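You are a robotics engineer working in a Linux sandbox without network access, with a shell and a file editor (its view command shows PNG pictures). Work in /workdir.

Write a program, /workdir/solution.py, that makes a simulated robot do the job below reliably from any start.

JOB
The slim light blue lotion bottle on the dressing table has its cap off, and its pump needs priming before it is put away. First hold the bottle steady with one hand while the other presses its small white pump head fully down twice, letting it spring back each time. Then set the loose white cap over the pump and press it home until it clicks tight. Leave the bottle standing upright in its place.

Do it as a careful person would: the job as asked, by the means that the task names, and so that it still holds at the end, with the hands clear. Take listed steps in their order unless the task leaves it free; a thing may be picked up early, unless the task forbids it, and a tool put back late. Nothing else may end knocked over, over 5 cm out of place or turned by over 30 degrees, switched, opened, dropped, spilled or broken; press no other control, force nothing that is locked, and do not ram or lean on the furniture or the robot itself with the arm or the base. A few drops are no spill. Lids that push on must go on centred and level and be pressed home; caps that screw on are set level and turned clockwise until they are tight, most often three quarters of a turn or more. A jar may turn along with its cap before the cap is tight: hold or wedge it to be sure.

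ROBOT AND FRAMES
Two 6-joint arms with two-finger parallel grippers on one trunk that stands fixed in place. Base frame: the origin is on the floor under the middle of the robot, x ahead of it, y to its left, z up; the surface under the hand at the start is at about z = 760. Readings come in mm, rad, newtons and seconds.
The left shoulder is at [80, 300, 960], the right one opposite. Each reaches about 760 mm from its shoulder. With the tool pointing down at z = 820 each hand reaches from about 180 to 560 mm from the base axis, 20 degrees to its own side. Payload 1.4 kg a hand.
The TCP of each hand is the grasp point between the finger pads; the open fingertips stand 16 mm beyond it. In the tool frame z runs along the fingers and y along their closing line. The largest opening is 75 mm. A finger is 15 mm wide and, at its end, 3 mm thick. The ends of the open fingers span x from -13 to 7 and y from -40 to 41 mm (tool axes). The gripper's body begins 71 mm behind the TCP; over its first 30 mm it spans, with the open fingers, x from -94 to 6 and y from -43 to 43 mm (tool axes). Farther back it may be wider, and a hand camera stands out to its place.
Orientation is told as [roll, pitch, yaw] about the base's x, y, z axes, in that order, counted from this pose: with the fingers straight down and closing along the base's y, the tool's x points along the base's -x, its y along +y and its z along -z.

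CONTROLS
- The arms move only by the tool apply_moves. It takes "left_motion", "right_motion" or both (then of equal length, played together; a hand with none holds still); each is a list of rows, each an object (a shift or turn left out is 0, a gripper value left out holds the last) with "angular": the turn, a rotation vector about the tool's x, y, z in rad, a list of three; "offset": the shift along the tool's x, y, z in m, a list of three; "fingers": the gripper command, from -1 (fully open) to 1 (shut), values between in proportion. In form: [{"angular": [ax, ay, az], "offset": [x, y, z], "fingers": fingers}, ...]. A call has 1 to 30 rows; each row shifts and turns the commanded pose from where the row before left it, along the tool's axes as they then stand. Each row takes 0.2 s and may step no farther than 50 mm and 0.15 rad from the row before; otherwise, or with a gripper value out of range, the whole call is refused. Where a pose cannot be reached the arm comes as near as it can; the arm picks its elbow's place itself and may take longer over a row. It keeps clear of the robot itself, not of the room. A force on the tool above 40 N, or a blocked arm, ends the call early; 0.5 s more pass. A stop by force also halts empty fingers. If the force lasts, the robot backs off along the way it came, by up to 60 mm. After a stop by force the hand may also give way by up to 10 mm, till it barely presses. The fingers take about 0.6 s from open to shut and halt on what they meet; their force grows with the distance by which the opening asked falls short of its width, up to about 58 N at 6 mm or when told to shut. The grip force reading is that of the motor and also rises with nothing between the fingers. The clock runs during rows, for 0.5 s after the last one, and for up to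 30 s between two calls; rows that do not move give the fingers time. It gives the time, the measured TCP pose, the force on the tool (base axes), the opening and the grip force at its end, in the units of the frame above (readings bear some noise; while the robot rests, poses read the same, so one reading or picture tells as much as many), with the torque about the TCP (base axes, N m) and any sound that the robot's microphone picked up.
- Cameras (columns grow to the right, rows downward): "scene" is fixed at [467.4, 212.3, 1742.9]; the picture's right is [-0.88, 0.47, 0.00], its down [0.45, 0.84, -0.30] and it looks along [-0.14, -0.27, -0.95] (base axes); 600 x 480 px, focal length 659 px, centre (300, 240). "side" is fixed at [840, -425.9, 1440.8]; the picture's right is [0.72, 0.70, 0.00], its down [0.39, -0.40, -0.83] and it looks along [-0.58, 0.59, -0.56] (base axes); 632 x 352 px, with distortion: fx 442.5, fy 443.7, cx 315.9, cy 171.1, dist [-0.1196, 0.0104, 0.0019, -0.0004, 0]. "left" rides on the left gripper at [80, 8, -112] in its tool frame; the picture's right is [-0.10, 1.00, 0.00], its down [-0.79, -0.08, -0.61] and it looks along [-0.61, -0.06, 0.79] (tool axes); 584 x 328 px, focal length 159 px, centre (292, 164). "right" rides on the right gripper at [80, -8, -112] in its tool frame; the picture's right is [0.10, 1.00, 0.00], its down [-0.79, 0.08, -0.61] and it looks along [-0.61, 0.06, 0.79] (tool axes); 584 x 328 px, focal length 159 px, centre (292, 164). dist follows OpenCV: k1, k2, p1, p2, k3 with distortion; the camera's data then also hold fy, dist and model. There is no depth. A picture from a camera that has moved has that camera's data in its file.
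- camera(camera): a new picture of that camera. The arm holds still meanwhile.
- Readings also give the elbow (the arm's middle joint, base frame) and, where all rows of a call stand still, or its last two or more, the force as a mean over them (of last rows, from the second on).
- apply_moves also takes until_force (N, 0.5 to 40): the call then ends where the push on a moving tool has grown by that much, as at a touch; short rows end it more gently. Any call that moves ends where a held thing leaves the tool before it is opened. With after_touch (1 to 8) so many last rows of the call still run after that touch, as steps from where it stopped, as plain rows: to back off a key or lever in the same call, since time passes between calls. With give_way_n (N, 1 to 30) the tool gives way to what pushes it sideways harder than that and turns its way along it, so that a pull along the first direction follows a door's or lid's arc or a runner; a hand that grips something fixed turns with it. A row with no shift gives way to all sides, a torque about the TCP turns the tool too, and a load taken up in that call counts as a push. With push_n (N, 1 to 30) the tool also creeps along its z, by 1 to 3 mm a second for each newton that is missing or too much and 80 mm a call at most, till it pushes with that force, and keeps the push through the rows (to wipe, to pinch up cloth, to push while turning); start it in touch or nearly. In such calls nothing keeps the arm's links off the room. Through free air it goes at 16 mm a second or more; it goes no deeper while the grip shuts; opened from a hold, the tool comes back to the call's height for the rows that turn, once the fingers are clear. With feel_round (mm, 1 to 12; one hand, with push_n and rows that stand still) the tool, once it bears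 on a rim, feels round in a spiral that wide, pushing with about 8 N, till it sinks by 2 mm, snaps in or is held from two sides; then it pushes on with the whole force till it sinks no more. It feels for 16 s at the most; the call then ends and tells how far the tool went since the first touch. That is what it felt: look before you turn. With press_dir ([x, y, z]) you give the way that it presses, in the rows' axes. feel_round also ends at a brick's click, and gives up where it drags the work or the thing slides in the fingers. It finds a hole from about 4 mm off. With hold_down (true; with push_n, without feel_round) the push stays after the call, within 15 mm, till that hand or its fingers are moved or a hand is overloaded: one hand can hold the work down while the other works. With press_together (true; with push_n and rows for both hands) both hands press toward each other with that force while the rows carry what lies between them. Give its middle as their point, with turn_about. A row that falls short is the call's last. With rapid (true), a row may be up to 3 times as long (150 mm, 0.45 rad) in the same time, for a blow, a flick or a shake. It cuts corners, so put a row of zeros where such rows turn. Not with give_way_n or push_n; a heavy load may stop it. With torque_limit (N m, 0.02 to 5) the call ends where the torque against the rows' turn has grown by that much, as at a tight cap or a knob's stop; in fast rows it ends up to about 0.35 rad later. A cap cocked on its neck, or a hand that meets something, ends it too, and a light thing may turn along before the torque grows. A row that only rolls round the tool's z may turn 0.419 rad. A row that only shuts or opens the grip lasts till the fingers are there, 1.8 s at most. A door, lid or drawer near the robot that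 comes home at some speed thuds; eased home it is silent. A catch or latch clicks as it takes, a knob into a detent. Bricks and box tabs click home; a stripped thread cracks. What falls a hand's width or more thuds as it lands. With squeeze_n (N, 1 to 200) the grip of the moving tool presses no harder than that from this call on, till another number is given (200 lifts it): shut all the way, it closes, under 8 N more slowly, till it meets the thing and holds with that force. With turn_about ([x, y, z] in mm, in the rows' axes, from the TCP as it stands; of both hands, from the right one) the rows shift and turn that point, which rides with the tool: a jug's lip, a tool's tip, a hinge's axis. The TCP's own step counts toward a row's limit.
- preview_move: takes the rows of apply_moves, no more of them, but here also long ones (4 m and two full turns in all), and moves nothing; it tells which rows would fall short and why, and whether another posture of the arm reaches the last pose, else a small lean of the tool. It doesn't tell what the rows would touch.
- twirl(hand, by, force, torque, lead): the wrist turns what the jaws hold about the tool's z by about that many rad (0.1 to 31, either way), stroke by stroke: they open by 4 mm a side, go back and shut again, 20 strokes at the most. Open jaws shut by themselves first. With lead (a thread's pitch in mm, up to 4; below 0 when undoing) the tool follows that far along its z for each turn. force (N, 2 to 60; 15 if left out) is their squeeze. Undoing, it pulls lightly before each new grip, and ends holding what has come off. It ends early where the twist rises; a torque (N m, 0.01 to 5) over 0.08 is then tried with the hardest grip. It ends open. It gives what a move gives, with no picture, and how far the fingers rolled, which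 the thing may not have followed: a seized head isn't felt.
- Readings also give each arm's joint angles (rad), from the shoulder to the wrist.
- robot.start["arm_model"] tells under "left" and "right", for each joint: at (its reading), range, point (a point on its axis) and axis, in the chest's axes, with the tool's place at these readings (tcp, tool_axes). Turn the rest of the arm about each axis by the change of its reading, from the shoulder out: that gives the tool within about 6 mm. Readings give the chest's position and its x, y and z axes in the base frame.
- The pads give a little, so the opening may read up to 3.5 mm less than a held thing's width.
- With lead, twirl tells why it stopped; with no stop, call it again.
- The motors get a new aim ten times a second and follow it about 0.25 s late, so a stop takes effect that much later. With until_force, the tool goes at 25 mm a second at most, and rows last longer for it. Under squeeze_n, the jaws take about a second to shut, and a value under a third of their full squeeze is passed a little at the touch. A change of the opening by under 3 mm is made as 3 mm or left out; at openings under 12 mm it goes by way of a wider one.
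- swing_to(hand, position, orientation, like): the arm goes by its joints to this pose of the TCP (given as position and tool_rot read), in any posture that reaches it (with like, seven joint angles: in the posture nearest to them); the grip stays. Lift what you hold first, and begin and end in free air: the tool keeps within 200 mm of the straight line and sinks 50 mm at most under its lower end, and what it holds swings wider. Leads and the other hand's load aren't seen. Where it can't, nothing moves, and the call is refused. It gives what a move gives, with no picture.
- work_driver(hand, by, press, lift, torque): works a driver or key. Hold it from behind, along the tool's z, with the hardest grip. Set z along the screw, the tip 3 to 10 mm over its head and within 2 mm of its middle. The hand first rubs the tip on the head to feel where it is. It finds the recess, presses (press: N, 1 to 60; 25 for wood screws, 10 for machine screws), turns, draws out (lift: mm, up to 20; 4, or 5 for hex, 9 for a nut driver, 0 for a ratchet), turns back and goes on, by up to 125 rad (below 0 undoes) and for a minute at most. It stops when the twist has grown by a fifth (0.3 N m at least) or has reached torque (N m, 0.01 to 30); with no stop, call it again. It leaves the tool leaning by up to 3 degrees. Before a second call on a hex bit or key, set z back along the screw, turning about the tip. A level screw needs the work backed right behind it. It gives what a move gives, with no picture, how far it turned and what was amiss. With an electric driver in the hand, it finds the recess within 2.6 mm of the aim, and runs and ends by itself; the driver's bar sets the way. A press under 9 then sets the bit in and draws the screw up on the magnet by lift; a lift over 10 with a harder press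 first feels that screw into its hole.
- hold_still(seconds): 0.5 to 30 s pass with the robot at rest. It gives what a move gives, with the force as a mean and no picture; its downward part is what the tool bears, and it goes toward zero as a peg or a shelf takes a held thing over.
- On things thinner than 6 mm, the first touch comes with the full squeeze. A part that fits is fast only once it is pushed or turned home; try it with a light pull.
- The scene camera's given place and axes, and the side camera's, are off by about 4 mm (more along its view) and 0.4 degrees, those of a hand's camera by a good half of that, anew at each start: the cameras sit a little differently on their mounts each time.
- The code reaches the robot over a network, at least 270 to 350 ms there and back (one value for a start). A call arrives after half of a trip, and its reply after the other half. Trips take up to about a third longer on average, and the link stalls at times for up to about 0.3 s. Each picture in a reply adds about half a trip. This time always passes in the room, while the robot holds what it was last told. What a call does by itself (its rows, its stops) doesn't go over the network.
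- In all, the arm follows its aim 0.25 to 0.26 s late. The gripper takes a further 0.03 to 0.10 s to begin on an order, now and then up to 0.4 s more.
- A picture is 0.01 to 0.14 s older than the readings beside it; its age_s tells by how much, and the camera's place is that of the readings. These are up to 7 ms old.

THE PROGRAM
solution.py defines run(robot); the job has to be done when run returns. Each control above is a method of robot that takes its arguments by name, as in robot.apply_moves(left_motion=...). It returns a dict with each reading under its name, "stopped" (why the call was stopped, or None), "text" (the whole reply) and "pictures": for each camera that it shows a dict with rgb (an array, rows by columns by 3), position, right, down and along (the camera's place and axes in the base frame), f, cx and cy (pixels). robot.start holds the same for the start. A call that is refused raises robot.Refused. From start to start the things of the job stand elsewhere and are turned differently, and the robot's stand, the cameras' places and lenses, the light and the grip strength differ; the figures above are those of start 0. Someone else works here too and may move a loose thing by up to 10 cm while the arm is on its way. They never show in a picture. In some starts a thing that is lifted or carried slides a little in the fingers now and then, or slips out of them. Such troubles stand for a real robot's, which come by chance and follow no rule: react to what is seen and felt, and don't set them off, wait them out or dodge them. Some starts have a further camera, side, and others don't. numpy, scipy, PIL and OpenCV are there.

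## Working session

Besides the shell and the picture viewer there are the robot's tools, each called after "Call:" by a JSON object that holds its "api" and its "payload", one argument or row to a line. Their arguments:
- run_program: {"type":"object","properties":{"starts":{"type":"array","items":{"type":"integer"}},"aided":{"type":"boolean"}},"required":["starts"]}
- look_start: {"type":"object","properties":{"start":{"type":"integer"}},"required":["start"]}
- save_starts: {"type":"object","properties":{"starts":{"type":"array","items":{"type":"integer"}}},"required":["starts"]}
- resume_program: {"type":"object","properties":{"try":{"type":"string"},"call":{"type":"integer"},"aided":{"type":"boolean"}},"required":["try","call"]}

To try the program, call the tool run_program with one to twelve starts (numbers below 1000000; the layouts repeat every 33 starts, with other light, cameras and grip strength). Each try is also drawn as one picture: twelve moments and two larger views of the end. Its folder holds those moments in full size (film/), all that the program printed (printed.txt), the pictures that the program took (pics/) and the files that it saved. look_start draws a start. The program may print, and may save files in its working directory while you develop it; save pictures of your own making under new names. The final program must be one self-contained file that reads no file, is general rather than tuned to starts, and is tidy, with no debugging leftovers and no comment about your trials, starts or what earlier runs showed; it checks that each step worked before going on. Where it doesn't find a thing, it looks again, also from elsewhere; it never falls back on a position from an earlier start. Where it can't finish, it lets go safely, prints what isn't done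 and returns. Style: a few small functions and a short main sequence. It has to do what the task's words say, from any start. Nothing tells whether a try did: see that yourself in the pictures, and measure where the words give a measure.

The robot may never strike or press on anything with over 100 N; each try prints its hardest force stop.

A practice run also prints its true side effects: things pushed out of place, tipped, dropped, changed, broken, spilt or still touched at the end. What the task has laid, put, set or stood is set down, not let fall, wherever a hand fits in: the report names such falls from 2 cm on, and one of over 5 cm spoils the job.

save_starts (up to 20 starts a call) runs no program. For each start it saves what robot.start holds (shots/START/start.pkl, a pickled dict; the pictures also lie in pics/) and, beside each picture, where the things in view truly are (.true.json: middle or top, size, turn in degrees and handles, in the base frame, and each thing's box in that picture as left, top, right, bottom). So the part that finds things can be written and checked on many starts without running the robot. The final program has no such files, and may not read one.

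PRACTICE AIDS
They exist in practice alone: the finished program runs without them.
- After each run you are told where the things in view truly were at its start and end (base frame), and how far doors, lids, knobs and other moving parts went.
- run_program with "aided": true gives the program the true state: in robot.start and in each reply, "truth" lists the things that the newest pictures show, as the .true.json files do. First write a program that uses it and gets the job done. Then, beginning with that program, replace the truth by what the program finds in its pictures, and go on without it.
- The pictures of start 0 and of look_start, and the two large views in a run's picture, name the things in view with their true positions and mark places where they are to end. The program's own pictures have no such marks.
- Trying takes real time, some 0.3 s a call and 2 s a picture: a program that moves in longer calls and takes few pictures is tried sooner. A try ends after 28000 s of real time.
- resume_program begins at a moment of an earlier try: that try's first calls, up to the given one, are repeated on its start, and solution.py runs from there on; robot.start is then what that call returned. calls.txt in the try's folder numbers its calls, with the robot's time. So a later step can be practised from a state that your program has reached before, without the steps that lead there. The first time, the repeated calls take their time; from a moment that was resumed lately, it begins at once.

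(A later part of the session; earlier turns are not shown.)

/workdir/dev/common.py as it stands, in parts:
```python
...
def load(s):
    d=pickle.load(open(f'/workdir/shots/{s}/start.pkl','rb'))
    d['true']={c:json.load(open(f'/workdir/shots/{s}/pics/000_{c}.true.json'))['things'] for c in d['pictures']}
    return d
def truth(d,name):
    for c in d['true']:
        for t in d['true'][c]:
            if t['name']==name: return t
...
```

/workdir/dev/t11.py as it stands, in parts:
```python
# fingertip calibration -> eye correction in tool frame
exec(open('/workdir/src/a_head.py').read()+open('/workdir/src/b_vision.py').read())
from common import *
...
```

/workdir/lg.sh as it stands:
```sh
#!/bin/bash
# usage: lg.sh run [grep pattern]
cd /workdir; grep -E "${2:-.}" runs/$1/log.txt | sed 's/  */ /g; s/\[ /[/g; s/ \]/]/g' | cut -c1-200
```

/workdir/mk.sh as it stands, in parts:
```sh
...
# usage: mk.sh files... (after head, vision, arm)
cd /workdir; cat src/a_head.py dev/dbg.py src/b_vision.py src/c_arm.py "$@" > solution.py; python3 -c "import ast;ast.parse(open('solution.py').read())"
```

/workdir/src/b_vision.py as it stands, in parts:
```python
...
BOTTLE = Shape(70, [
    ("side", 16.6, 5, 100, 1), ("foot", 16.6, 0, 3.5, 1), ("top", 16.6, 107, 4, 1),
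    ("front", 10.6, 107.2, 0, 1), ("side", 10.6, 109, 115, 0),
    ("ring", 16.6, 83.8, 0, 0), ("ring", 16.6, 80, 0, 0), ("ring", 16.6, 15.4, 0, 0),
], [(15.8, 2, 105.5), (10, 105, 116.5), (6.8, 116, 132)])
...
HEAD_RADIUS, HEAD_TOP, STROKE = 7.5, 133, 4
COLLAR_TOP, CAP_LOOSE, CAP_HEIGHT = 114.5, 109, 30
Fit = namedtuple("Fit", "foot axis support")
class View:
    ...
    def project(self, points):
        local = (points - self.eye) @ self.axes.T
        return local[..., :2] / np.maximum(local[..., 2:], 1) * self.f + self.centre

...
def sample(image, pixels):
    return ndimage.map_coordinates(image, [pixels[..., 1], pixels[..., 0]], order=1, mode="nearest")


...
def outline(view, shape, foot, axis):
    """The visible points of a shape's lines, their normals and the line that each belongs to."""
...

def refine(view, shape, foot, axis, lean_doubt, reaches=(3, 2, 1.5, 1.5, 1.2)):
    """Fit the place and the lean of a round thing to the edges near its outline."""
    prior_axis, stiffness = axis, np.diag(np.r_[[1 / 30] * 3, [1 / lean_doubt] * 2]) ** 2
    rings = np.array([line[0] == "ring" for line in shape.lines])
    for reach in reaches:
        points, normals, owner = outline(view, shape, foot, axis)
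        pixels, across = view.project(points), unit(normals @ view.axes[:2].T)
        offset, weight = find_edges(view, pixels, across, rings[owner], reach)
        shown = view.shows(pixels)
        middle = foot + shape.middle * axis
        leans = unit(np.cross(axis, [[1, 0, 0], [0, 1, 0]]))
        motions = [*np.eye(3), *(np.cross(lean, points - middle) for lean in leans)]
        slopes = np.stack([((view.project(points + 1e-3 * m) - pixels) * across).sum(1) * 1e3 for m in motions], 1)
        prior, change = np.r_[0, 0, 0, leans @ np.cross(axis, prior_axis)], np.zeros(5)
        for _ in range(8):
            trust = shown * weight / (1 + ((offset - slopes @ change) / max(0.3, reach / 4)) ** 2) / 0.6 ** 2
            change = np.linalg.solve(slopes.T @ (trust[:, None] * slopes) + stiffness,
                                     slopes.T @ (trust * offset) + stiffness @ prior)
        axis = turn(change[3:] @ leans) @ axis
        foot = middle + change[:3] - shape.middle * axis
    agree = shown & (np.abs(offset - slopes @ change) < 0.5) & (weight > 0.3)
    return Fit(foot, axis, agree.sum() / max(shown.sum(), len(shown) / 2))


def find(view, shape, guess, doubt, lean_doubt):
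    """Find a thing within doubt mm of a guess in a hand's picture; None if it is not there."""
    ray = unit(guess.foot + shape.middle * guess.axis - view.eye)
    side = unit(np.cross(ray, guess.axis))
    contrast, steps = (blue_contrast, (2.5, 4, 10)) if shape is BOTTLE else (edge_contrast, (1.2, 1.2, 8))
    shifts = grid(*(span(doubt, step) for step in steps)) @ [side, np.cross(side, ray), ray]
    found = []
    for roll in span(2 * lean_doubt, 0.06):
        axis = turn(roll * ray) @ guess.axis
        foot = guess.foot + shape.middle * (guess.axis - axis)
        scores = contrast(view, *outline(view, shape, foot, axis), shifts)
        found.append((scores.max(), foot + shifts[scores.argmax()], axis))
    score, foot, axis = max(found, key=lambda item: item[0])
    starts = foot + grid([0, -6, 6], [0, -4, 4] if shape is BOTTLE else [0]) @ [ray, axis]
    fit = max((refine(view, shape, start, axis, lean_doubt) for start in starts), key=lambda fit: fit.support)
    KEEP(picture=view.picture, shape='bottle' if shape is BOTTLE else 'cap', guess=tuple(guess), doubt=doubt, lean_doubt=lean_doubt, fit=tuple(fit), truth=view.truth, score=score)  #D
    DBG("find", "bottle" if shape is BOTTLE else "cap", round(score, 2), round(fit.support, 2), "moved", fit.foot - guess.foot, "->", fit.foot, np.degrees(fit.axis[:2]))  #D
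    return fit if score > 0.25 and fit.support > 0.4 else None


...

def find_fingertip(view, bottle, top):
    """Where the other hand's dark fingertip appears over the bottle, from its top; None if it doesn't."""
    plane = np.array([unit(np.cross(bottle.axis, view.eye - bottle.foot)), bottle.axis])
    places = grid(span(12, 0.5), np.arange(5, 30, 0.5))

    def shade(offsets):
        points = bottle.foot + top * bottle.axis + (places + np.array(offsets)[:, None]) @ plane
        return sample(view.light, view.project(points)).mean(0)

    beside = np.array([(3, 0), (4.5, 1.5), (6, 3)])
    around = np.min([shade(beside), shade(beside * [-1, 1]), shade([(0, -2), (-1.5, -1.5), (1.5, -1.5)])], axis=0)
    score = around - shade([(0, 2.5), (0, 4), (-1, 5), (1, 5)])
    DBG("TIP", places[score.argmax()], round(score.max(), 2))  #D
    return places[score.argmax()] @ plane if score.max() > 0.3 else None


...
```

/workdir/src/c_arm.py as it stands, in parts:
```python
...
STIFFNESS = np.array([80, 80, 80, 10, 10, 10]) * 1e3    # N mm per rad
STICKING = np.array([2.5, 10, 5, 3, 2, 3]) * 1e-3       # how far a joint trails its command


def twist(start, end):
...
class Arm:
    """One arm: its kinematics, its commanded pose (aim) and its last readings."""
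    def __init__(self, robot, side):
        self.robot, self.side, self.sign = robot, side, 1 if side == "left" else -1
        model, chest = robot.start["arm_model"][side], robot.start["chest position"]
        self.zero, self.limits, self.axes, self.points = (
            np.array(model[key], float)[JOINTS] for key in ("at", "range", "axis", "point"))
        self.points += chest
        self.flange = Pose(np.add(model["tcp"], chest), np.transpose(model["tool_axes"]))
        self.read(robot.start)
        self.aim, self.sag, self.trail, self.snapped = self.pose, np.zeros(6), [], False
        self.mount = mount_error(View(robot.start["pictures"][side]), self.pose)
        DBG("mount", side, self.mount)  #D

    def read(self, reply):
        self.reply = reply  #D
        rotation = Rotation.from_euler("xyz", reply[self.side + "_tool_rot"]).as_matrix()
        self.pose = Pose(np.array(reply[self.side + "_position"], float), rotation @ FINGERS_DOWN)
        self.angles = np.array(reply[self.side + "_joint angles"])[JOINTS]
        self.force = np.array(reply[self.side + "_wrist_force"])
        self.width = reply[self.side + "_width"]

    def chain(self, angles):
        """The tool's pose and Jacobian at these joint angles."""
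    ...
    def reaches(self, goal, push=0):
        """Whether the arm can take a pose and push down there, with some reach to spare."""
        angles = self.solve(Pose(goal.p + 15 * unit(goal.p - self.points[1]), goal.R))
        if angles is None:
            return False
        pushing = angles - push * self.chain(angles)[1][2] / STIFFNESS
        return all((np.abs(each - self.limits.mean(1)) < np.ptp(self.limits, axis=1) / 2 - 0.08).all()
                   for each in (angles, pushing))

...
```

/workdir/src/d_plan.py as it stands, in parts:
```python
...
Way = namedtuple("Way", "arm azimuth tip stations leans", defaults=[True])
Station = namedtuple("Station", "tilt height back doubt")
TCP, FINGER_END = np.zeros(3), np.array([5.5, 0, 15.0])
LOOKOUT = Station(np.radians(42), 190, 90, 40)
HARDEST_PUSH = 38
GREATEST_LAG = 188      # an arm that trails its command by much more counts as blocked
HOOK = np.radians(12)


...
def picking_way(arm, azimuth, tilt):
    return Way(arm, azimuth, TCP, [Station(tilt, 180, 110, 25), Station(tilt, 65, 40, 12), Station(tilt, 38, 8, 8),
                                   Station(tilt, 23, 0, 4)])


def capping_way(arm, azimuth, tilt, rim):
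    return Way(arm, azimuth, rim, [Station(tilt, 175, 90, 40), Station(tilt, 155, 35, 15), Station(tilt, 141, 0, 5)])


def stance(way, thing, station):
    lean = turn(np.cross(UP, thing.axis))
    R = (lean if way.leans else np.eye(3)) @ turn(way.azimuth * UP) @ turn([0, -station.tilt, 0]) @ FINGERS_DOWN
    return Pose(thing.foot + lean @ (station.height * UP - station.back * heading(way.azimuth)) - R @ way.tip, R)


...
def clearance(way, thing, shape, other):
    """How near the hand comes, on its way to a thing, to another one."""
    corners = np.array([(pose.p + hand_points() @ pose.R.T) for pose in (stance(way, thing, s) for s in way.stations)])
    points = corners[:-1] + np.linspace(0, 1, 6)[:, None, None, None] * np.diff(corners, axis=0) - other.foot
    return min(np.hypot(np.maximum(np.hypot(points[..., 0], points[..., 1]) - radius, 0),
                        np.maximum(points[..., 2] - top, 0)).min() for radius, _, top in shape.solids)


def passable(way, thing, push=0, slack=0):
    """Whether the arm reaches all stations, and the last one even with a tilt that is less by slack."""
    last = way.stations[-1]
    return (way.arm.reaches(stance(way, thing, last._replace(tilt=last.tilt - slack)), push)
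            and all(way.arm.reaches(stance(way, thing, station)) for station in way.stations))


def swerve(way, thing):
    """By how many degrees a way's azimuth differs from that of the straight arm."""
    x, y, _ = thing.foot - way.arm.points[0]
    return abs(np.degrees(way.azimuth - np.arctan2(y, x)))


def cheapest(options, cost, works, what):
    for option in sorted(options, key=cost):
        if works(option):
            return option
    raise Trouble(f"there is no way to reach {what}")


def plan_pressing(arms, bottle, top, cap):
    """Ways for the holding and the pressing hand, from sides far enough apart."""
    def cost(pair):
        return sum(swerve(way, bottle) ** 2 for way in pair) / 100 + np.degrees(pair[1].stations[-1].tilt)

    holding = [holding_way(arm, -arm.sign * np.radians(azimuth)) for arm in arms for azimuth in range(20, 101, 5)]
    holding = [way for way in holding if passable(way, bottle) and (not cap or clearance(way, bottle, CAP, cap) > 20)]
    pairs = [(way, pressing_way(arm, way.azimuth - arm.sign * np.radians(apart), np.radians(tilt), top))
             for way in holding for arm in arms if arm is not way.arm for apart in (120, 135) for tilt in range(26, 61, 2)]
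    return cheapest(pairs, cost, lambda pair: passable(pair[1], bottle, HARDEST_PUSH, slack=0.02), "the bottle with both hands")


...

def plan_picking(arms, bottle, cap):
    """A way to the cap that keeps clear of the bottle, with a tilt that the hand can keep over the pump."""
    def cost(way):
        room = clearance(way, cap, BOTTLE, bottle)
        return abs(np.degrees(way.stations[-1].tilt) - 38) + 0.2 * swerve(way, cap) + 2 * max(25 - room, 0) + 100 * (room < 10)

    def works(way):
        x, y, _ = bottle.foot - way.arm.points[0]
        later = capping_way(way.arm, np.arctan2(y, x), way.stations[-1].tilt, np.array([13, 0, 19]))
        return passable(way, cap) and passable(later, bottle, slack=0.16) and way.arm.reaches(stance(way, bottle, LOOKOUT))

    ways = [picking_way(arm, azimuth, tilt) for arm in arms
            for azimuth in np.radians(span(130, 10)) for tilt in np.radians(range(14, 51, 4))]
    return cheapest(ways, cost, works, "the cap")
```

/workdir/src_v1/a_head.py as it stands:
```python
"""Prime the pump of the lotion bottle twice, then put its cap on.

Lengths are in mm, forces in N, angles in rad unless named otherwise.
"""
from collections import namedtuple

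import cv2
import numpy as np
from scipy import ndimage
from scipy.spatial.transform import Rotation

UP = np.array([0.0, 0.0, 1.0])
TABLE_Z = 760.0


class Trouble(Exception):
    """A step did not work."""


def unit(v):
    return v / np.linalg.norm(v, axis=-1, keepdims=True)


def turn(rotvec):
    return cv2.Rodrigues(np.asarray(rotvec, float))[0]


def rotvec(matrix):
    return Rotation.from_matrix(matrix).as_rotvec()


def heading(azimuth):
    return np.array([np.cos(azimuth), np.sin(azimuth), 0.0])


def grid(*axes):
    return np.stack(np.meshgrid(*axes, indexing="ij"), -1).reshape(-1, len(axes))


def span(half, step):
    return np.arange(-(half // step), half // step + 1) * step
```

Call:
{"api": "run_program", "payload": {
  "starts": [5,27],
  "aided": true
}}

```text
start 5: the program ran to its end; ended at 293 s after 183 calls; force stops 0; side effects: pile face lotion/cap is still touched; picture: runs/022_start5/film.png
truly, at the start (base frame, mm): face lotion bottle middle [591.0, 119.0, 818.0], turned 135.0 degrees; face lotion bottle pump middle [591.0, 119.0, 886.0], slid to -0.0 (shut 0.0, open 4.0); face lotion bottle cap middle [540.0, 100.0, 775.0], turned -90.0 degrees; honey cream jar lid middle [725.0, 415.0, 797.0], turned -75.0 degrees; expired clay mask jar lid middle [740.0, 240.0, 798.0], turned -90.0 degrees; honey cream jar middle [725.0, 415.0, 780.0], turned -75.0 degrees; expired clay mask jar middle [740.0, 240.0, 781.0], turned -90.0 degrees; aloe cream jar lid middle [760.0, 330.0, 803.0], turned -15.0 degrees; lip balm stick cap middle [740.0, 160.0, 816.0], turned -90.0 degrees; aloe cream jar middle [760.0, 330.0, 782.0], turned -15.0 degrees; lip balm stick middle [740.0, 160.0, 792.0], turned -90.0 degrees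; shea butter jar lid middle [778.0, 389.0, 795.0], turned -16.0 degrees; shea butter jar middle [778.0, 389.0, 779.0], turned -16.0 degrees; give-away box middle [800.0, -270.0, 805.0], turned -92.0 degrees; lip balm stick cap middle [760.0, 110.0, 816.0], turned -70.0 degrees; enzyme mask jar lid middle [802.0, 294.0, 783.0], turned 5.0 degrees
truly, at the end (base frame, mm): face lotion bottle middle [595.0, 118.0, 818.0], turned 136.0 degrees; face lotion bottle pump middle [595.0, 118.0, 887.0], slid to -0.0 (shut 0.0, open 4.0); face lotion bottle cap middle [595.0, 118.0, 893.0], turned -130.0 degrees; lip balm stick cap middle [740.0, 160.0, 816.0], turned -90.0 degrees; lip balm stick cap middle [760.0, 110.0, 816.0], turned -70.0 degrees; lip balm stick middle [740.0, 160.0, 792.0], turned -90.0 degrees; lip balm stick middle [760.0, 110.0, 792.0], turned -70.0 degrees; expired clay mask jar lid middle [740.0, 240.0, 798.0], turned -90.0 degrees; expired clay mask jar middle [740.0, 240.0, 781.0], turned -90.0 degrees; cooling gel jar lid middle [817.0, 107.0, 798.0], turned -22.0 degrees; lip salve pot lid middle [805.0, 180.0, 777.0], turned -60.0 degrees; cooling gel jar middle [817.0, 107.0, 780.0], turned -22.0 degrees; lip salve pot middle [805.0, 180.0, 769.0], turned -60.0 degrees; square bin middle [790.0, -30.0, 787.0], turned -87.0 degrees; travel bottle cap middle [870.0, 120.0, 835.0], turned -90.0 degrees; aloe cream jar lid middle [760.0, 330.0, 803.0], turned -15.0 degrees
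truly, parts that move: face lotion bottle pump slides from 0 (shut) to 4 (open) mm: -0 at the start, -0 to -0 on the way, -0 at the end

start 27: the program ran to its end; ended at 308 s after 183 calls; force stops 0; side effects: pile face lotion/cap is still touched; picture: runs/022_start27/film.png
truly, at the start (base frame, mm): face lotion bottle middle [601.0, 32.0, 818.0], turned 24.0 degrees; face lotion bottle pump middle [601.0, 32.0, 886.0], slid to -0.0 (shut 0.0, open 4.0); face lotion bottle cap middle [490.0, 50.0, 775.0], turned -90.0 degrees; honey cream jar lid middle [675.0, 365.0, 797.0], turned -75.0 degrees; honey cream jar middle [675.0, 365.0, 780.0], turned -75.0 degrees; aloe cream jar lid middle [710.0, 280.0, 803.0], turned -15.0 degrees; expired clay mask jar lid middle [690.0, 190.0, 798.0], turned -90.0 degrees; expired clay mask jar middle [690.0, 190.0, 781.0], turned -90.0 degrees; aloe cream jar middle [710.0, 280.0, 782.0], turned -15.0 degrees; shea butter jar lid middle [728.0, 339.0, 795.0], turned -16.0 degrees; shea butter jar middle [728.0, 339.0, 779.0], turned -16.0 degrees; sleep cream jar lid middle [710.0, 445.0, 797.0], turned -132.0 degrees; lip balm stick cap middle [690.0, 110.0, 816.0], turned -90.0 degrees; sleep cream jar middle [710.0, 445.0, 781.0], turned -132.0 degrees; lip balm stick middle [690.0, 110.0, 792.0], turned -90.0 degrees; give-away box middle [750.0, -320.0, 805.0], turned -92.0 degrees
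truly, at the end (base frame, mm): face lotion bottle middle [599.0, 33.0, 819.0], turned 24.0 degrees; face lotion bottle pump middle [595.0, 35.0, 887.0], slid to -0.0 (shut 0.0, open 4.0); face lotion bottle cap middle [596.0, 35.0, 888.0], turned -91.0 degrees; lip balm stick cap middle [710.0, 60.0, 816.0], turned -70.0 degrees; lip balm stick cap middle [690.0, 110.0, 816.0], turned -90.0 degrees; lip balm stick middle [710.0, 60.0, 792.0], turned -70.0 degrees; lip balm stick middle [690.0, 110.0, 792.0], turned -90.0 degrees; cooling gel jar lid middle [767.0, 57.0, 798.0], turned -22.0 degrees; expired clay mask jar lid middle [690.0, 190.0, 798.0], turned -90.0 degrees; cooling gel jar middle [767.0, 57.0, 780.0], turned -22.0 degrees; expired clay mask jar middle [690.0, 190.0, 781.0], turned -90.0 degrees; lip salve pot lid middle [755.0, 130.0, 777.0], turned -60.0 degrees; square bin middle [740.0, -80.0, 787.0], turned -87.0 degrees; lip salve pot middle [755.0, 130.0, 769.0], turned -60.0 degrees; travel bottle cap middle [820.0, 70.0, 835.0], turned -90.0 degrees; travel bottle middle [820.0, 70.0, 797.0], turned -90.0 degrees
truly, parts that move: face lotion bottle pump slides from 0 (shut) to 4 (open) mm: -0 at the start, -0 to -0 on the way, -0 at the end
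```

```bash
cd /workdir; for r in 022_start5 022_start27; do echo $r; ./lg.sh $r '^(ALIGN|HOOK|SEAT)' | awk '/^ALIGN/{a=$0;n++;next} {if(a){print n, a;a="";n=0} print}' | sed 's/ Bt 0.0,0.0//; s/ALIGN //; s/HOOK//; s/ Fz [-0-9]*//' | cut -c1-90; done
```

```text
022_start5
3 V [-4.2 0.2 114.9] T -11,0,114.5 Ct 20
 T -4,0,113.4 Bt 1.1,0.4 Ct 19
 T -6,-0,111.3 Bt 2.2,0.8 Ct 19
 T 1,0,108.5 Ct 0
SEAT 18 [-0.6 0.2 108.2] T 1,0,108.5 Ct 0 B [591, 119, 818] tilt
4 V [-3.7 -0.2 116.8] T -12,-0,115.5 Ct 26
 T -8,0,115.4 Bt 1.1,0.4 Ct 26
 T -8,-1,111.2 Bt 1.8,0.0 Ct 26
 T 0,0,108.5 Ct 2
SEAT 24 [0.5 0.5 107.9] T 0,0,108.5 Ct 2 B [592, 119, 818] tilt
6 V [-1.8 -0.4 114.6] T -6,-0,113.5 Bt 0.2,-0.5 Ct 13
 T -4,-0,117.4 Bt 1.3,-0.1 Ct 14
 T -4,-0,111.5 Bt 0.7,-0.3 Ct 13
 T 0,0,108.5 Ct 1
SEAT 12 [0.5 0.1 107.8] T 0,0,108.5 Ct 1 B [592, 118, 818] tilt
6 V [-4.2 -0.7 116.2] T -10,-1,115.5 Ct 20
 T -6,-0,114.4 Bt 1.3,-0.1 Ct 20
 T -6,-0,111.3 Bt 1.8,0.0 Ct 20
 T 0,0,108.5 Bt 0.5,0.2 Ct 2
SEAT 18 [-1.7 0.3 107.8] T 0,0,108.5 Bt 0.5,0.2 Ct 2 B [593, 119, 818] tilt
4 V [-3.9 -0.6 116.7] T -13,-2,115.5 Ct 26
 T -7,-0,117.4 Bt 0.7,-0.3 Ct 26
 T -8,0,111.3 Bt 1.8,0.0 Ct 26
 T -0,1,108.5 Ct 2
SEAT 24 [0.7 0. 107.9] T -0,1,108.5 Ct 2 B [593, 118, 818] tilt
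5 V [-2.8 -0.4 114.5] T -8,0,114.5 Ct 13
 T -3,-0,114.5 Ct 13
 T -3,-0,111.5 Bt 0.5,0.2 Ct 13
 T 0,0,108.5 Ct 1
SEAT 12 [-0.8 -0.1 107.7] T 0,0,108.5 Ct 1 B [593, 118, 818] tilt
4 V [-4.3 -0.5 116.6] T -10,-1,115.6 Bt -0.5,-0.2 Ct 20
 T -5,0,115.4 Bt 0.5,0.2 Ct 20
 T -5,0,111.4 Bt 1.1,0.4 Ct 19
 T -0,1,108.5 Ct 1
SEAT 18 [1.4 0.3 107.8] T -0,1,108.5 Ct 1 B [594, 118, 818] tilt
4 V [-3.4 -0.4 117.] T -12,-0,116.5 Ct 26
 T -8,0,113.3 Bt 1.3,-0.1 Ct 27
 T -8,-1,111.2 Bt 2.3,0.2 Ct 27
 T -1,-0,108.5 Bt 1.6,0.6 Ct 3
SEAT 24 [-1.3 0. 108.] T -1,-0,108.5 Bt 1.6,0.6 Ct 3 B [595, 119, 818] tilt
4 V [-3.8 -0.2 114.6] T -9,0,114.5 Ct 14
 T -4,1,113.4 Bt 1.3,-0.1 Ct 14
 T -4,-0,111.4 Bt 1.8,0.0 Ct 14
 T 0,0,107.5 Bt 0.5,0.2 Ct 2
SEAT 12 [-1.7 0.1 107.8] T 0,0,107.5 Bt 0.5,0.2 Ct 2 B [594, 118, 818] tilt
022_start27
3 V [-3.1 0.1 115.6] T -10,-0,115.5 Ct 20
 T -5,1,113.4 Bt 0.8,-0.2 Ct 20
 T -6,0,111.4 Bt 1.3,0.1 Ct 20
 T 0,-0,108.5 Bt 0.8,-0.2 Ct 3
SEAT 18 [1.5 -0.1 107.5] T 0,-0,108.5 Bt 0.8,-0.2 Ct 3 B [601, 31, 818] tilt 
5 V [-4.5 0.8 117.1] T -13,1,115.7 Bt -1.0,-0.6 Ct 27
 T -8,-1,114.5 Ct 28
 T -7,0,111.4 Bt 0.8,-0.2 Ct 28
 T 0,0,109.5 Ct 4
SEAT 24 [0.7 -0. 107.6] T 0,0,109.5 Ct 4 B [601, 32, 818] tilt 
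3 V [-3.5 0.8 114.7] T -9,1,115.5 Ct 15
 T -3,2,118.4 Bt 0.8,-0.2 Ct 15
 T -3,2,118.4 Bt 2.1,-0.1 Ct 15
 T 0,1,116.5 Bt 1.3,0.1 Ct 4
SEAT 12 [4.5 1.3 115.9] T 0,1,116.5 Bt 1.3,0.1 Ct 4 B [602, 31, 818] tilt 
4 V [-2.9 0.3 116.2] T -9,0,115.5 Ct 19
 T -5,1,111.5 Bt 0.5,0.3 Ct 19
 T -6,0,111.3 Bt 1.8,0.4 Ct 19
 T 1,1,107.5 Bt 0.5,0.3 Ct 2
SEAT 18 [0.5 0.1 107.5] T 1,1,107.5 Bt 0.5,0.3 Ct 2 B [602, 32, 818] tilt 
5 V [-3.3 0.2 116.7] T -13,1,115.5 Ct 28
 T -8,-0,113.5 Ct 28
 T -9,0,111.2 Bt 1.8,0.4 Ct 29
 T 0,0,109.5 Ct 5
SEAT 24 [0. 0.1 107.6] T 0,0,109.5 Ct 5 B [601, 32, 818] tilt 
3 V [-4.5 -0.4 115.6] T -10,-0,115.5 Ct 16
 T -4,1,112.5 Bt 0.5,0.3 Ct 14
 T -4,0,111.4 Bt 1.3,0.1 Ct 14
 T 0,0,108.5 Ct 3
SEAT 12 [-0.7 0.2 107.7] T 0,0,108.5 Ct 3 B [602, 32, 818] tilt 
4 V [-4.6 -0.2 115.5] T -11,-1,115.5 Ct 21
 T -6,0,112.5 Bt 0.5,0.3 Ct 21
 T -6,0,111.3 Bt 1.8,0.4 Ct 21
 T -1,0,108.5 Bt 1.0,0.6 Ct 3
SEAT 18 [0.9 -0. 107.7] T -1,0,108.5 Bt 1.0,0.6 Ct 3 B [603, 31, 818] tilt 
7 V [-3.7 0.8 118.] T -14,1,116.5 Ct 29
 T -8,-0,115.4 Bt 0.8,-0.2 Ct 29
 T -9,-1,111.3 Bt 1.6,-0.4 Ct 29
 T -1,0,109.5 Ct 5
SEAT 24 [-0.9 -0. 107.7] T -1,0,109.5 Ct 5 B [602, 31, 818] tilt 
5 V [-3.1 0. 115.1] T -9,1,115.5 Ct 13
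 T -4,0,113.5 Bt 0.5,0.3 Ct 13
 T -3,1,110.5 Ct 13
 T -0,1,108.5 Ct 1
SEAT 12 [2.3 0. 107.7] T -0,1,108.5 Ct 1 B [602, 31, 818] tilt 
```

```bash
cd /workdir; cp -r src src_v2; python3 - <<'EOF'
def sub(p,*pairs):
    s=open(p).read()
    for a,b in pairs:
        assert s.count(a)==1,(p,a,s.count(a))
        s=s.replace(a,b)
    open(p,'w').write(s)
sub('src/b_vision.py',
("114.5, 109, 30","114.5, 108, 30"),
('''def refine(view, shape, foot, axis, lean_doubt, reaches=(3, 2, 1.5, 1.5, 1.2)):
    """Fit the place and the lean of a round thing to the edges near its outline."""
    prior_axis, stiffness = axis, np.diag(np.r_[[1 / 30] * 3, [1 / lean_doubt] * 2]) ** 2
    rings = np.array([line[0] == "ring" for line in shape.lines])
    for reach in reaches:
''','''def refine(view, shape, foot, axis, lean_doubt, fixed):
    """Fit the place and the lean of a round thing to the edges near its outline, but not along fixed."""
    prior_axis, stiffness = axis, np.diag(np.r_[[1 / 30] * 3, [1 / lean_doubt] * 2]) ** 2
    stiffness[:3, :3] += 100 * np.outer(fixed, fixed)
    rings = np.array([line[0] == "ring" for line in shape.lines])
    for reach in (3, 2, 1.5, 1.5, 1.2):
'''),
('''def find(view, shape, guess, doubt, lean_doubt):
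    """Find a thing within doubt mm of a guess in a hand's picture; None if it is not there."""
    ray = unit(guess.foot + shape.middle * guess.axis - view.eye)
    side = unit(np.cross(ray, guess.axis))
''','''def find(view, shape, guess, doubt, lean_doubt, ranging=True):
    """Find a thing within doubt mm of a guess in a hand's picture; None if it is not there.

    Without ranging the guess's distance is kept, which is safer for a thing that is partly hidden.
    """
    ray = unit(guess.foot + shape.middle * guess.axis - view.eye)
    side = unit(np.cross(ray, guess.axis))
    frame = np.array([side, np.cross(side, ray), ray * ranging])
'''),
("@ [side, np.cross(side, ray), ray]\n","@ frame\n"),
('''    starts = foot + grid([0, -6, 6], [0, -4, 4] if shape is BOTTLE else [0]) @ [ray, axis]
    fit = max((refine(view, shape, start, axis, lean_doubt) for start in starts), key=lambda fit: fit.support)
''','''    starts = np.unique(foot + grid([0], [0, -3.5, 3.5], [0, -6, 6]) @ frame, axis=0)
    fit = max((refine(view, shape, start, axis, lean_doubt, ray - frame[2]) for start in starts), key=lambda fit: fit.support)
'''),
('''def find_fingertip(view, bottle, top):
    """Where the other hand's dark fingertip appears over the bottle, from its top; None if it doesn't."""
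    plane = np.array([unit(np.cross(bottle.axis, view.eye - bottle.foot)), bottle.axis])
    places = grid(span(12, 0.5), np.arange(5, 30, 0.5))

    def shade(offsets):
        points = bottle.foot + top * bottle.axis + (places + np.array(offsets)[:, None]) @ plane
        return sample(view.light, view.project(points)).mean(0)
''','''def find_fingertip(view, expected, axis):
    """How far from its expected place the other hand's dark fingertip appears; None if it doesn't."""
    plane = np.array([unit(np.cross(axis, view.eye - expected)), axis])
    places = grid(span(9, 0.5), span(7, 0.5))

    def shade(offsets):
        return sample(view.light, view.project(expected + (places + np.array(offsets)[:, None]) @ plane)).mean(0)
'''),
("(1, 5)])\n","(1, 5)]) - 0.02 * np.linalg.norm(places, axis=1)\n"),
)
sub('src/c_arm.py',
("STICKING = np.array([2.5, 10, 5, 3, 2, 3]) * 1e-3       # how far a joint trails its command\n",
 "STICKING = np.array([2.5, 10, 5, 3, 2, 3]) * 1e-3       # how far a joint trails its command\nGREATEST_LAG = 188                                      # an arm that trails it by much more counts as blocked\n"),
("self.aim, self.sag, self.trail, self.snapped = self.pose, np.zeros(6), [], False",
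 "self.aim, self.sag, self.trail, self.snapped, self.mishaps = self.pose, np.zeros(6), [], False, 0"),
('''        pushing = angles - push * self.chain(angles)[1][2] / STIFFNESS
''','''        jacobian = self.chain(angles)[1]
        give = jacobian[2] / STIFFNESS
        pushing = angles - give * min(push, 1.1 * GREATEST_LAG / np.linalg.norm(jacobian[:3] @ give))
'''))
sub('src/d_plan.py',
("GREATEST_LAG = 188      # an arm that trails its command by much more counts as blocked\nHOOK = np.radians(12)\n","HOOK = np.radians(21)\n"),
('''    return Way(arm, azimuth, TCP, [Station(tilt, 180, 110, 25), Station(tilt, 65, 40, 12), Station(tilt, 38, 8, 8),
                                   Station(tilt, 23, 0, 4)])
''','''    slope = np.sin(tilt)
    return Way(arm, azimuth, TCP, [Station(max(tilt, 0.6), 180, 140 * slope, 25), Station(tilt, 65, 55 * slope, 12),
                                   Station(tilt, 38, 12 * slope, 8), Station(tilt, 23, 0, 4)])
'''),
("[Station(tilt, 175, 90, 40), Station(tilt, 155, 35, 15), Station(tilt, 141, 0, 5)]","[Station(tilt, 175, 90, 40), Station(tilt, 155, 35, 15), Station(tilt, 141, 0, 5)]"),
('''        return sum(swerve(way, bottle) ** 2 for way in pair) / 100 + np.degrees(pair[1].stations[-1].tilt)
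''','''        return sum(swerve(way, bottle) ** 2 for way in pair) / 100 + np.degrees(final_tilt(pair[1])) + 15 * pair[1].arm.mishaps
'''),
("def stance(way, thing, station):",'def final_tilt(way):\n    return way.stations[-1].tilt\n\n\ndef stance(way, thing, station):'),
("range(26, 61, 2)","range(26, 67, 2)"),
)
s=open('src/d_plan.py').read()
s=s[:s.index('def plan_picking')]+'''def suits_capping(arm, tilt, bottle):
    """Whether a hand that has taken the cap with this tilt can bring it over the pump and see it there."""
    x, y, _ = bottle.foot - arm.points[0]
    return tilt > 0.4 and passable(capping_way(arm, np.arctan2(y, x), tilt, np.array([13, 0, 19])), bottle, slack=0.12)


def plan_picking(arms, bottle, cap):
    """A way to the cap that keeps clear of the bottle, if possible one that suits the capping."""
    def cost(way):
        room = clearance(way, cap, BOTTLE, bottle)
        return (abs(np.degrees(final_tilt(way)) - 40) + 0.2 * swerve(way, cap) + 3 * max(25 - room, 0) + 200 * (room < 16)
                + 100 * (not suits[way.arm, final_tilt(way)]) + 15 * way.arm.mishaps)

    def works(way):
        return (clearance(way, cap, BOTTLE, bottle) > 8 and passable(way, cap, slack=0.08)
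                and way.arm.reaches(stance(way, bottle, LOOKOUT)))

    suits = {(arm, tilt): suits_capping(arm, tilt, bottle) for arm in arms for tilt in np.radians(range(-2, 51, 4))}
    ways = [picking_way(arm, azimuth, tilt) for arm, tilt in suits for azimuth in np.radians(span(130, 10))]
    return cheapest(ways, cost, works, "the cap")


def plan_clearing(way, bottle, cap):
    """A place near the cap, not toward the table's edge, that leaves the hand the most room beside the bottle."""
    spots = [cap._replace(foot=cap.foot + 55 * np.cross(cap.axis, np.cross(heading(azimuth), cap.axis)))
             for azimuth in np.radians(span(90, 30))]
    return cheapest(spots, lambda spot: -clearance(way, spot, BOTTLE, bottle),
                    lambda spot: way.arm.reaches(stance(way, spot, way.stations[-2])), "a free place for the cap")
'''
open('src/d_plan.py','w').write(s)
EOF
cat > dev/t12.py <<'EOF'
import time,sys
exec(''.join(open('/workdir/'+f).read() for f in('src/a_head.py','dev/dbg.py','src/b_vision.py','src/c_arm.py','src/d_plan.py')))
DBG=lambda *a:None
from common import load,truth
class Rb: pass
for s in (map(int,sys.argv[1:]) if sys.argv[1:] else range(33)):
    d=load(s);r=Rb();r.start=d;arms=[Arm(r,x) for x in('left','right')]
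    b,c=(Fit(np.r_[truth(d,n)['centre'][:2],760],UP,1) for n in('face lotion bottle','face lotion bottle cap'))
    t=time.time();D=lambda x:round(np.degrees(x))
    try:
        h,p=plan_pressing(arms,b,133,c);o=f"hold {h.arm.side[0]} {D(h.azimuth)} press {D(p.azimuth)} th {D(p.stations[-1].tilt)}"
    except Trouble as e: o=str(e)
    t1=time.time();c0=c
    try:
      for k in range(3):
        w=plan_picking(arms,b,c);ok=suits_capping(w.arm,final_tilt(w),b);o+=f" | pick {w.arm.side[0]} {D(w.azimuth)} th {D(w.stations[-1].tilt)} room {clearance(w,c,BOTTLE,b):.0f}"
        if ok: break
        c=plan_clearing(w,b,c);o+=f" -> {c.foot[:2].round()}"
    except Trouble as e: o+=str(e)
    print(s,b.foot[:2].astype(int),c0.foot[:2].astype(int),o)
EOF
cd dev; time python3 t12.py
```

```text
0 [477  45] [490 100] hold r 65 press -55 th 26 | pick l -90 th 50 room 23
1 [449  39] [490 100] hold l -55 press 65 th 26 | pick l -90 th 50 room 29
2 [ 369 -144] [440  50] hold l -75 press 45 th 26 | pick r 40 th 38 room 69
3 [432 -73] [440  50] hold l -65 press 55 th 26 | pick r 40 th 38 room 27
4 [ 526 -175] [540  50] hold l -70 press 50 th 26 | pick r 40 th 38 room 122
5 [591 119] [540 100] hold r 60 press -60 th 38 | pick l 20 th 50 room 24
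6 [564  73] [490 100] hold r 75 press -45 th 30 | pick l -20 th 38 room 26
7 [550   9] [440  50] hold r 65 press -55 th 34 | pick r 40 th 42 room 45
8 [538 -13] [440   0] hold l -60 press 60 th 32 | pick l -40 th 42 room 36
9 [542 -31] [440   0] hold l -65 press 55 th 30 | pick l -40 th 42 room 49
10 [506  18] [490 100] hold r 60 press -60 th 26 | pick l -50 th 42 room 28
11 [ 563 -151] [540  50] hold l -65 press 55 th 28 | pick r 40 th 38 room 109
12 [455 -28] [440 100] hold r 55 press -65 th 26 | pick l -30 th 38 room 50
13 [576 -91] [490   0] hold l -70 press 50 th 32 | pick r 30 th 38 room 57
14 [524 -16] [540  50] hold l -65 press 55 th 28 | pick l -90 th 46 room 27
15 [422 -18] [440  50] hold l -60 press 60 th 26 | pick l -100 th 42 room 25
16 [546  88] [490 100] hold r 70 press -50 th 26 | pick l -20 th 50 room 25
17 [510 -64] [540  50] hold l -65 press 55 th 26 | pick l -30 th 42 room 50
18 [432 -92] [490  50] hold l -70 press 50 th 26 | pick l -30 th 38 room 87
19 [564  46] [490  50] hold r 65 press -55 th 34 | pick l -20 th 42 room 26
20 [420  49] [490  50] hold l -55 press 65 th 26 | pick l -30 th 14 room 11 -> [538.  78.] | pick l -40 th 38 room 33
21 [439 -74] [490 100] hold l -65 press 55 th 26 | pick r 40 th 38 room 67
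22 [425 -53] [490   0] hold l -65 press 55 th 26 | pick l -90 th 50 room 25
23 [363  76] [440 100] hold r 65 press -55 th 26 | pick l -90 th 50 room 16
24 [503  -9] [540  50] hold l -60 press 60 th 26 | pick l -90 th 50 room 27
25 [412   7] [490  50] hold l -60 press 60 th 26 | pick l -60 th 42 room 24
26 [393 -74] [490  50] hold l -65 press 55 th 26 | pick l -30 th 38 room 91
27 [601  32] [490  50] hold r 70 press -50 th 42 | pick l -30 th 46 room 64
28 [ 364 -109] [440  50] hold l -70 press 50 th 26 | pick r 40 th 38 room 39
29 [411 -60] [490  50] hold l -65 press 55 th 26 | pick l -30 th 38 room 70
30 [ 554 -155] [540  50] hold l -65 press 55 th 26 | pick r 40 th 38 room 109
31 [398 -30] [490 100] hold l -65 press 55 th 26 | pick l -20 th 38 room 89
32 [552   3] [440  50] hold r 70 press -50 th 34 | pick r 40 th 42 room 49
real	1m0.720s
user	1m0.144s
sys	0m0.202s
```

```bash
cd /workdir/dev; cat > t20.py <<'EOF'
import time,sys
exec(''.join(open('/workdir/'+f).read() for f in('src/a_head.py','dev/dbg.py','src/b_vision.py','src/c_arm.py','src/d_plan.py')))
DBG=lambda *a:None
from common import load,truth
class Rb: pass
s=int(sys.argv[1])
d=load(s);r=Rb();r.start=d;arms=[Arm(r,x) for x in('left','right')]
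print(arms[0].limits.round(2).tolist())
b,c=(Fit(np.r_[truth(d,n)['centre'][:2],760],UP,1) for n in('face lotion bottle','face lotion bottle cap'))
arm=arms[0];A=range(-130,131,20)
print('   ',*[f"{a:5d}" for a in A])
for t in (-10,-2,6,14,22,30,40,50):
    o=[]
    for a in A:
        w=picking_way(arm,np.radians(a),np.radians(t))
        ok=[arm.reaches(stance(w,c,st)) for st in w.stations]
        o.append(f"{clearance(w,c,BOTTLE,b):4.0f}"+(' ' if passable(w,c,slack=0.08) else 'abcds'[(ok+[False]).index(False)]))
    print(f"{t:3d}",*o)
EOF
python3 t20.py 20; python3 t20.py 23
```

```text
[[-2.58, 3.02], [-1.54, 2.06], [0.03, 3.05], [-1.54, 1.54], [0.03, 3.11], [-2.06, 2.06]]
     -130  -110   -90   -70   -50   -30   -10    10    30    50    70    90   110   130
-10    0a    1a    5b   14b   26b   26b   24b   24b   25b   27a   15a    5a    1a    0a
 -2    0a    1a    5b    8b   23b   17b   13b   13b   17b   24a    9a    6a    1a    0a
  6    0a    1a    5     2s   11s   12s    4s    4s   11    13a    2a    5a    1a    0a
 14    0a    1a    5     1     0    11     0     0    10     0a    1a    5a    1a    0a
 22    0a    1a    5     1     0     1     0     1     0     0a    1a    5a    1a    0a
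 30    0a    1a    5     1     0     0     0     0     0     0a    1a    5a    1a    0a
 40    0a    2a    5     1     0     0     0     0     0     0a    1a    5a    2a    0a
 50   15a    7a    5     1     0     0     0     0     0     0a    1a    5a    6a   14a
[[-2.58, 3.02], [-1.54, 2.06], [0.03, 3.05], [-1.54, 1.54], [0.03, 3.11], [-2.06, 2.06]]
     -130  -110   -90   -70   -50   -30   -10    10    30    50    70    90   110   130
-10    0a    0    12    16    25b   38b   28b   26b   25    31    35a   22a   16a   10a
 -2    0a    0    12    16    20    34    19    14    14    23    29a   17a   16a   10a
  6    0a    0    12    16    13    22    13     3     3    20    19a   13a   16a   10a
 14    0a    0    12    16    10    10    13     1     0    19     8a   12a   16a   10a
 22    0a    0a   12    16    10     0    10     1     0     7     0a   12a   16a   10a
 30    3a    1a   12    16    10     0     0     0     0     0     0a   12a   16a   10a
 40   19a    8a   13    16    10     0     0     0     0     0a    0a   12a   16a   11a
 50   36a   21a   16    16    10     0     0     0     0     0a    0a   12a   16a   16a
```

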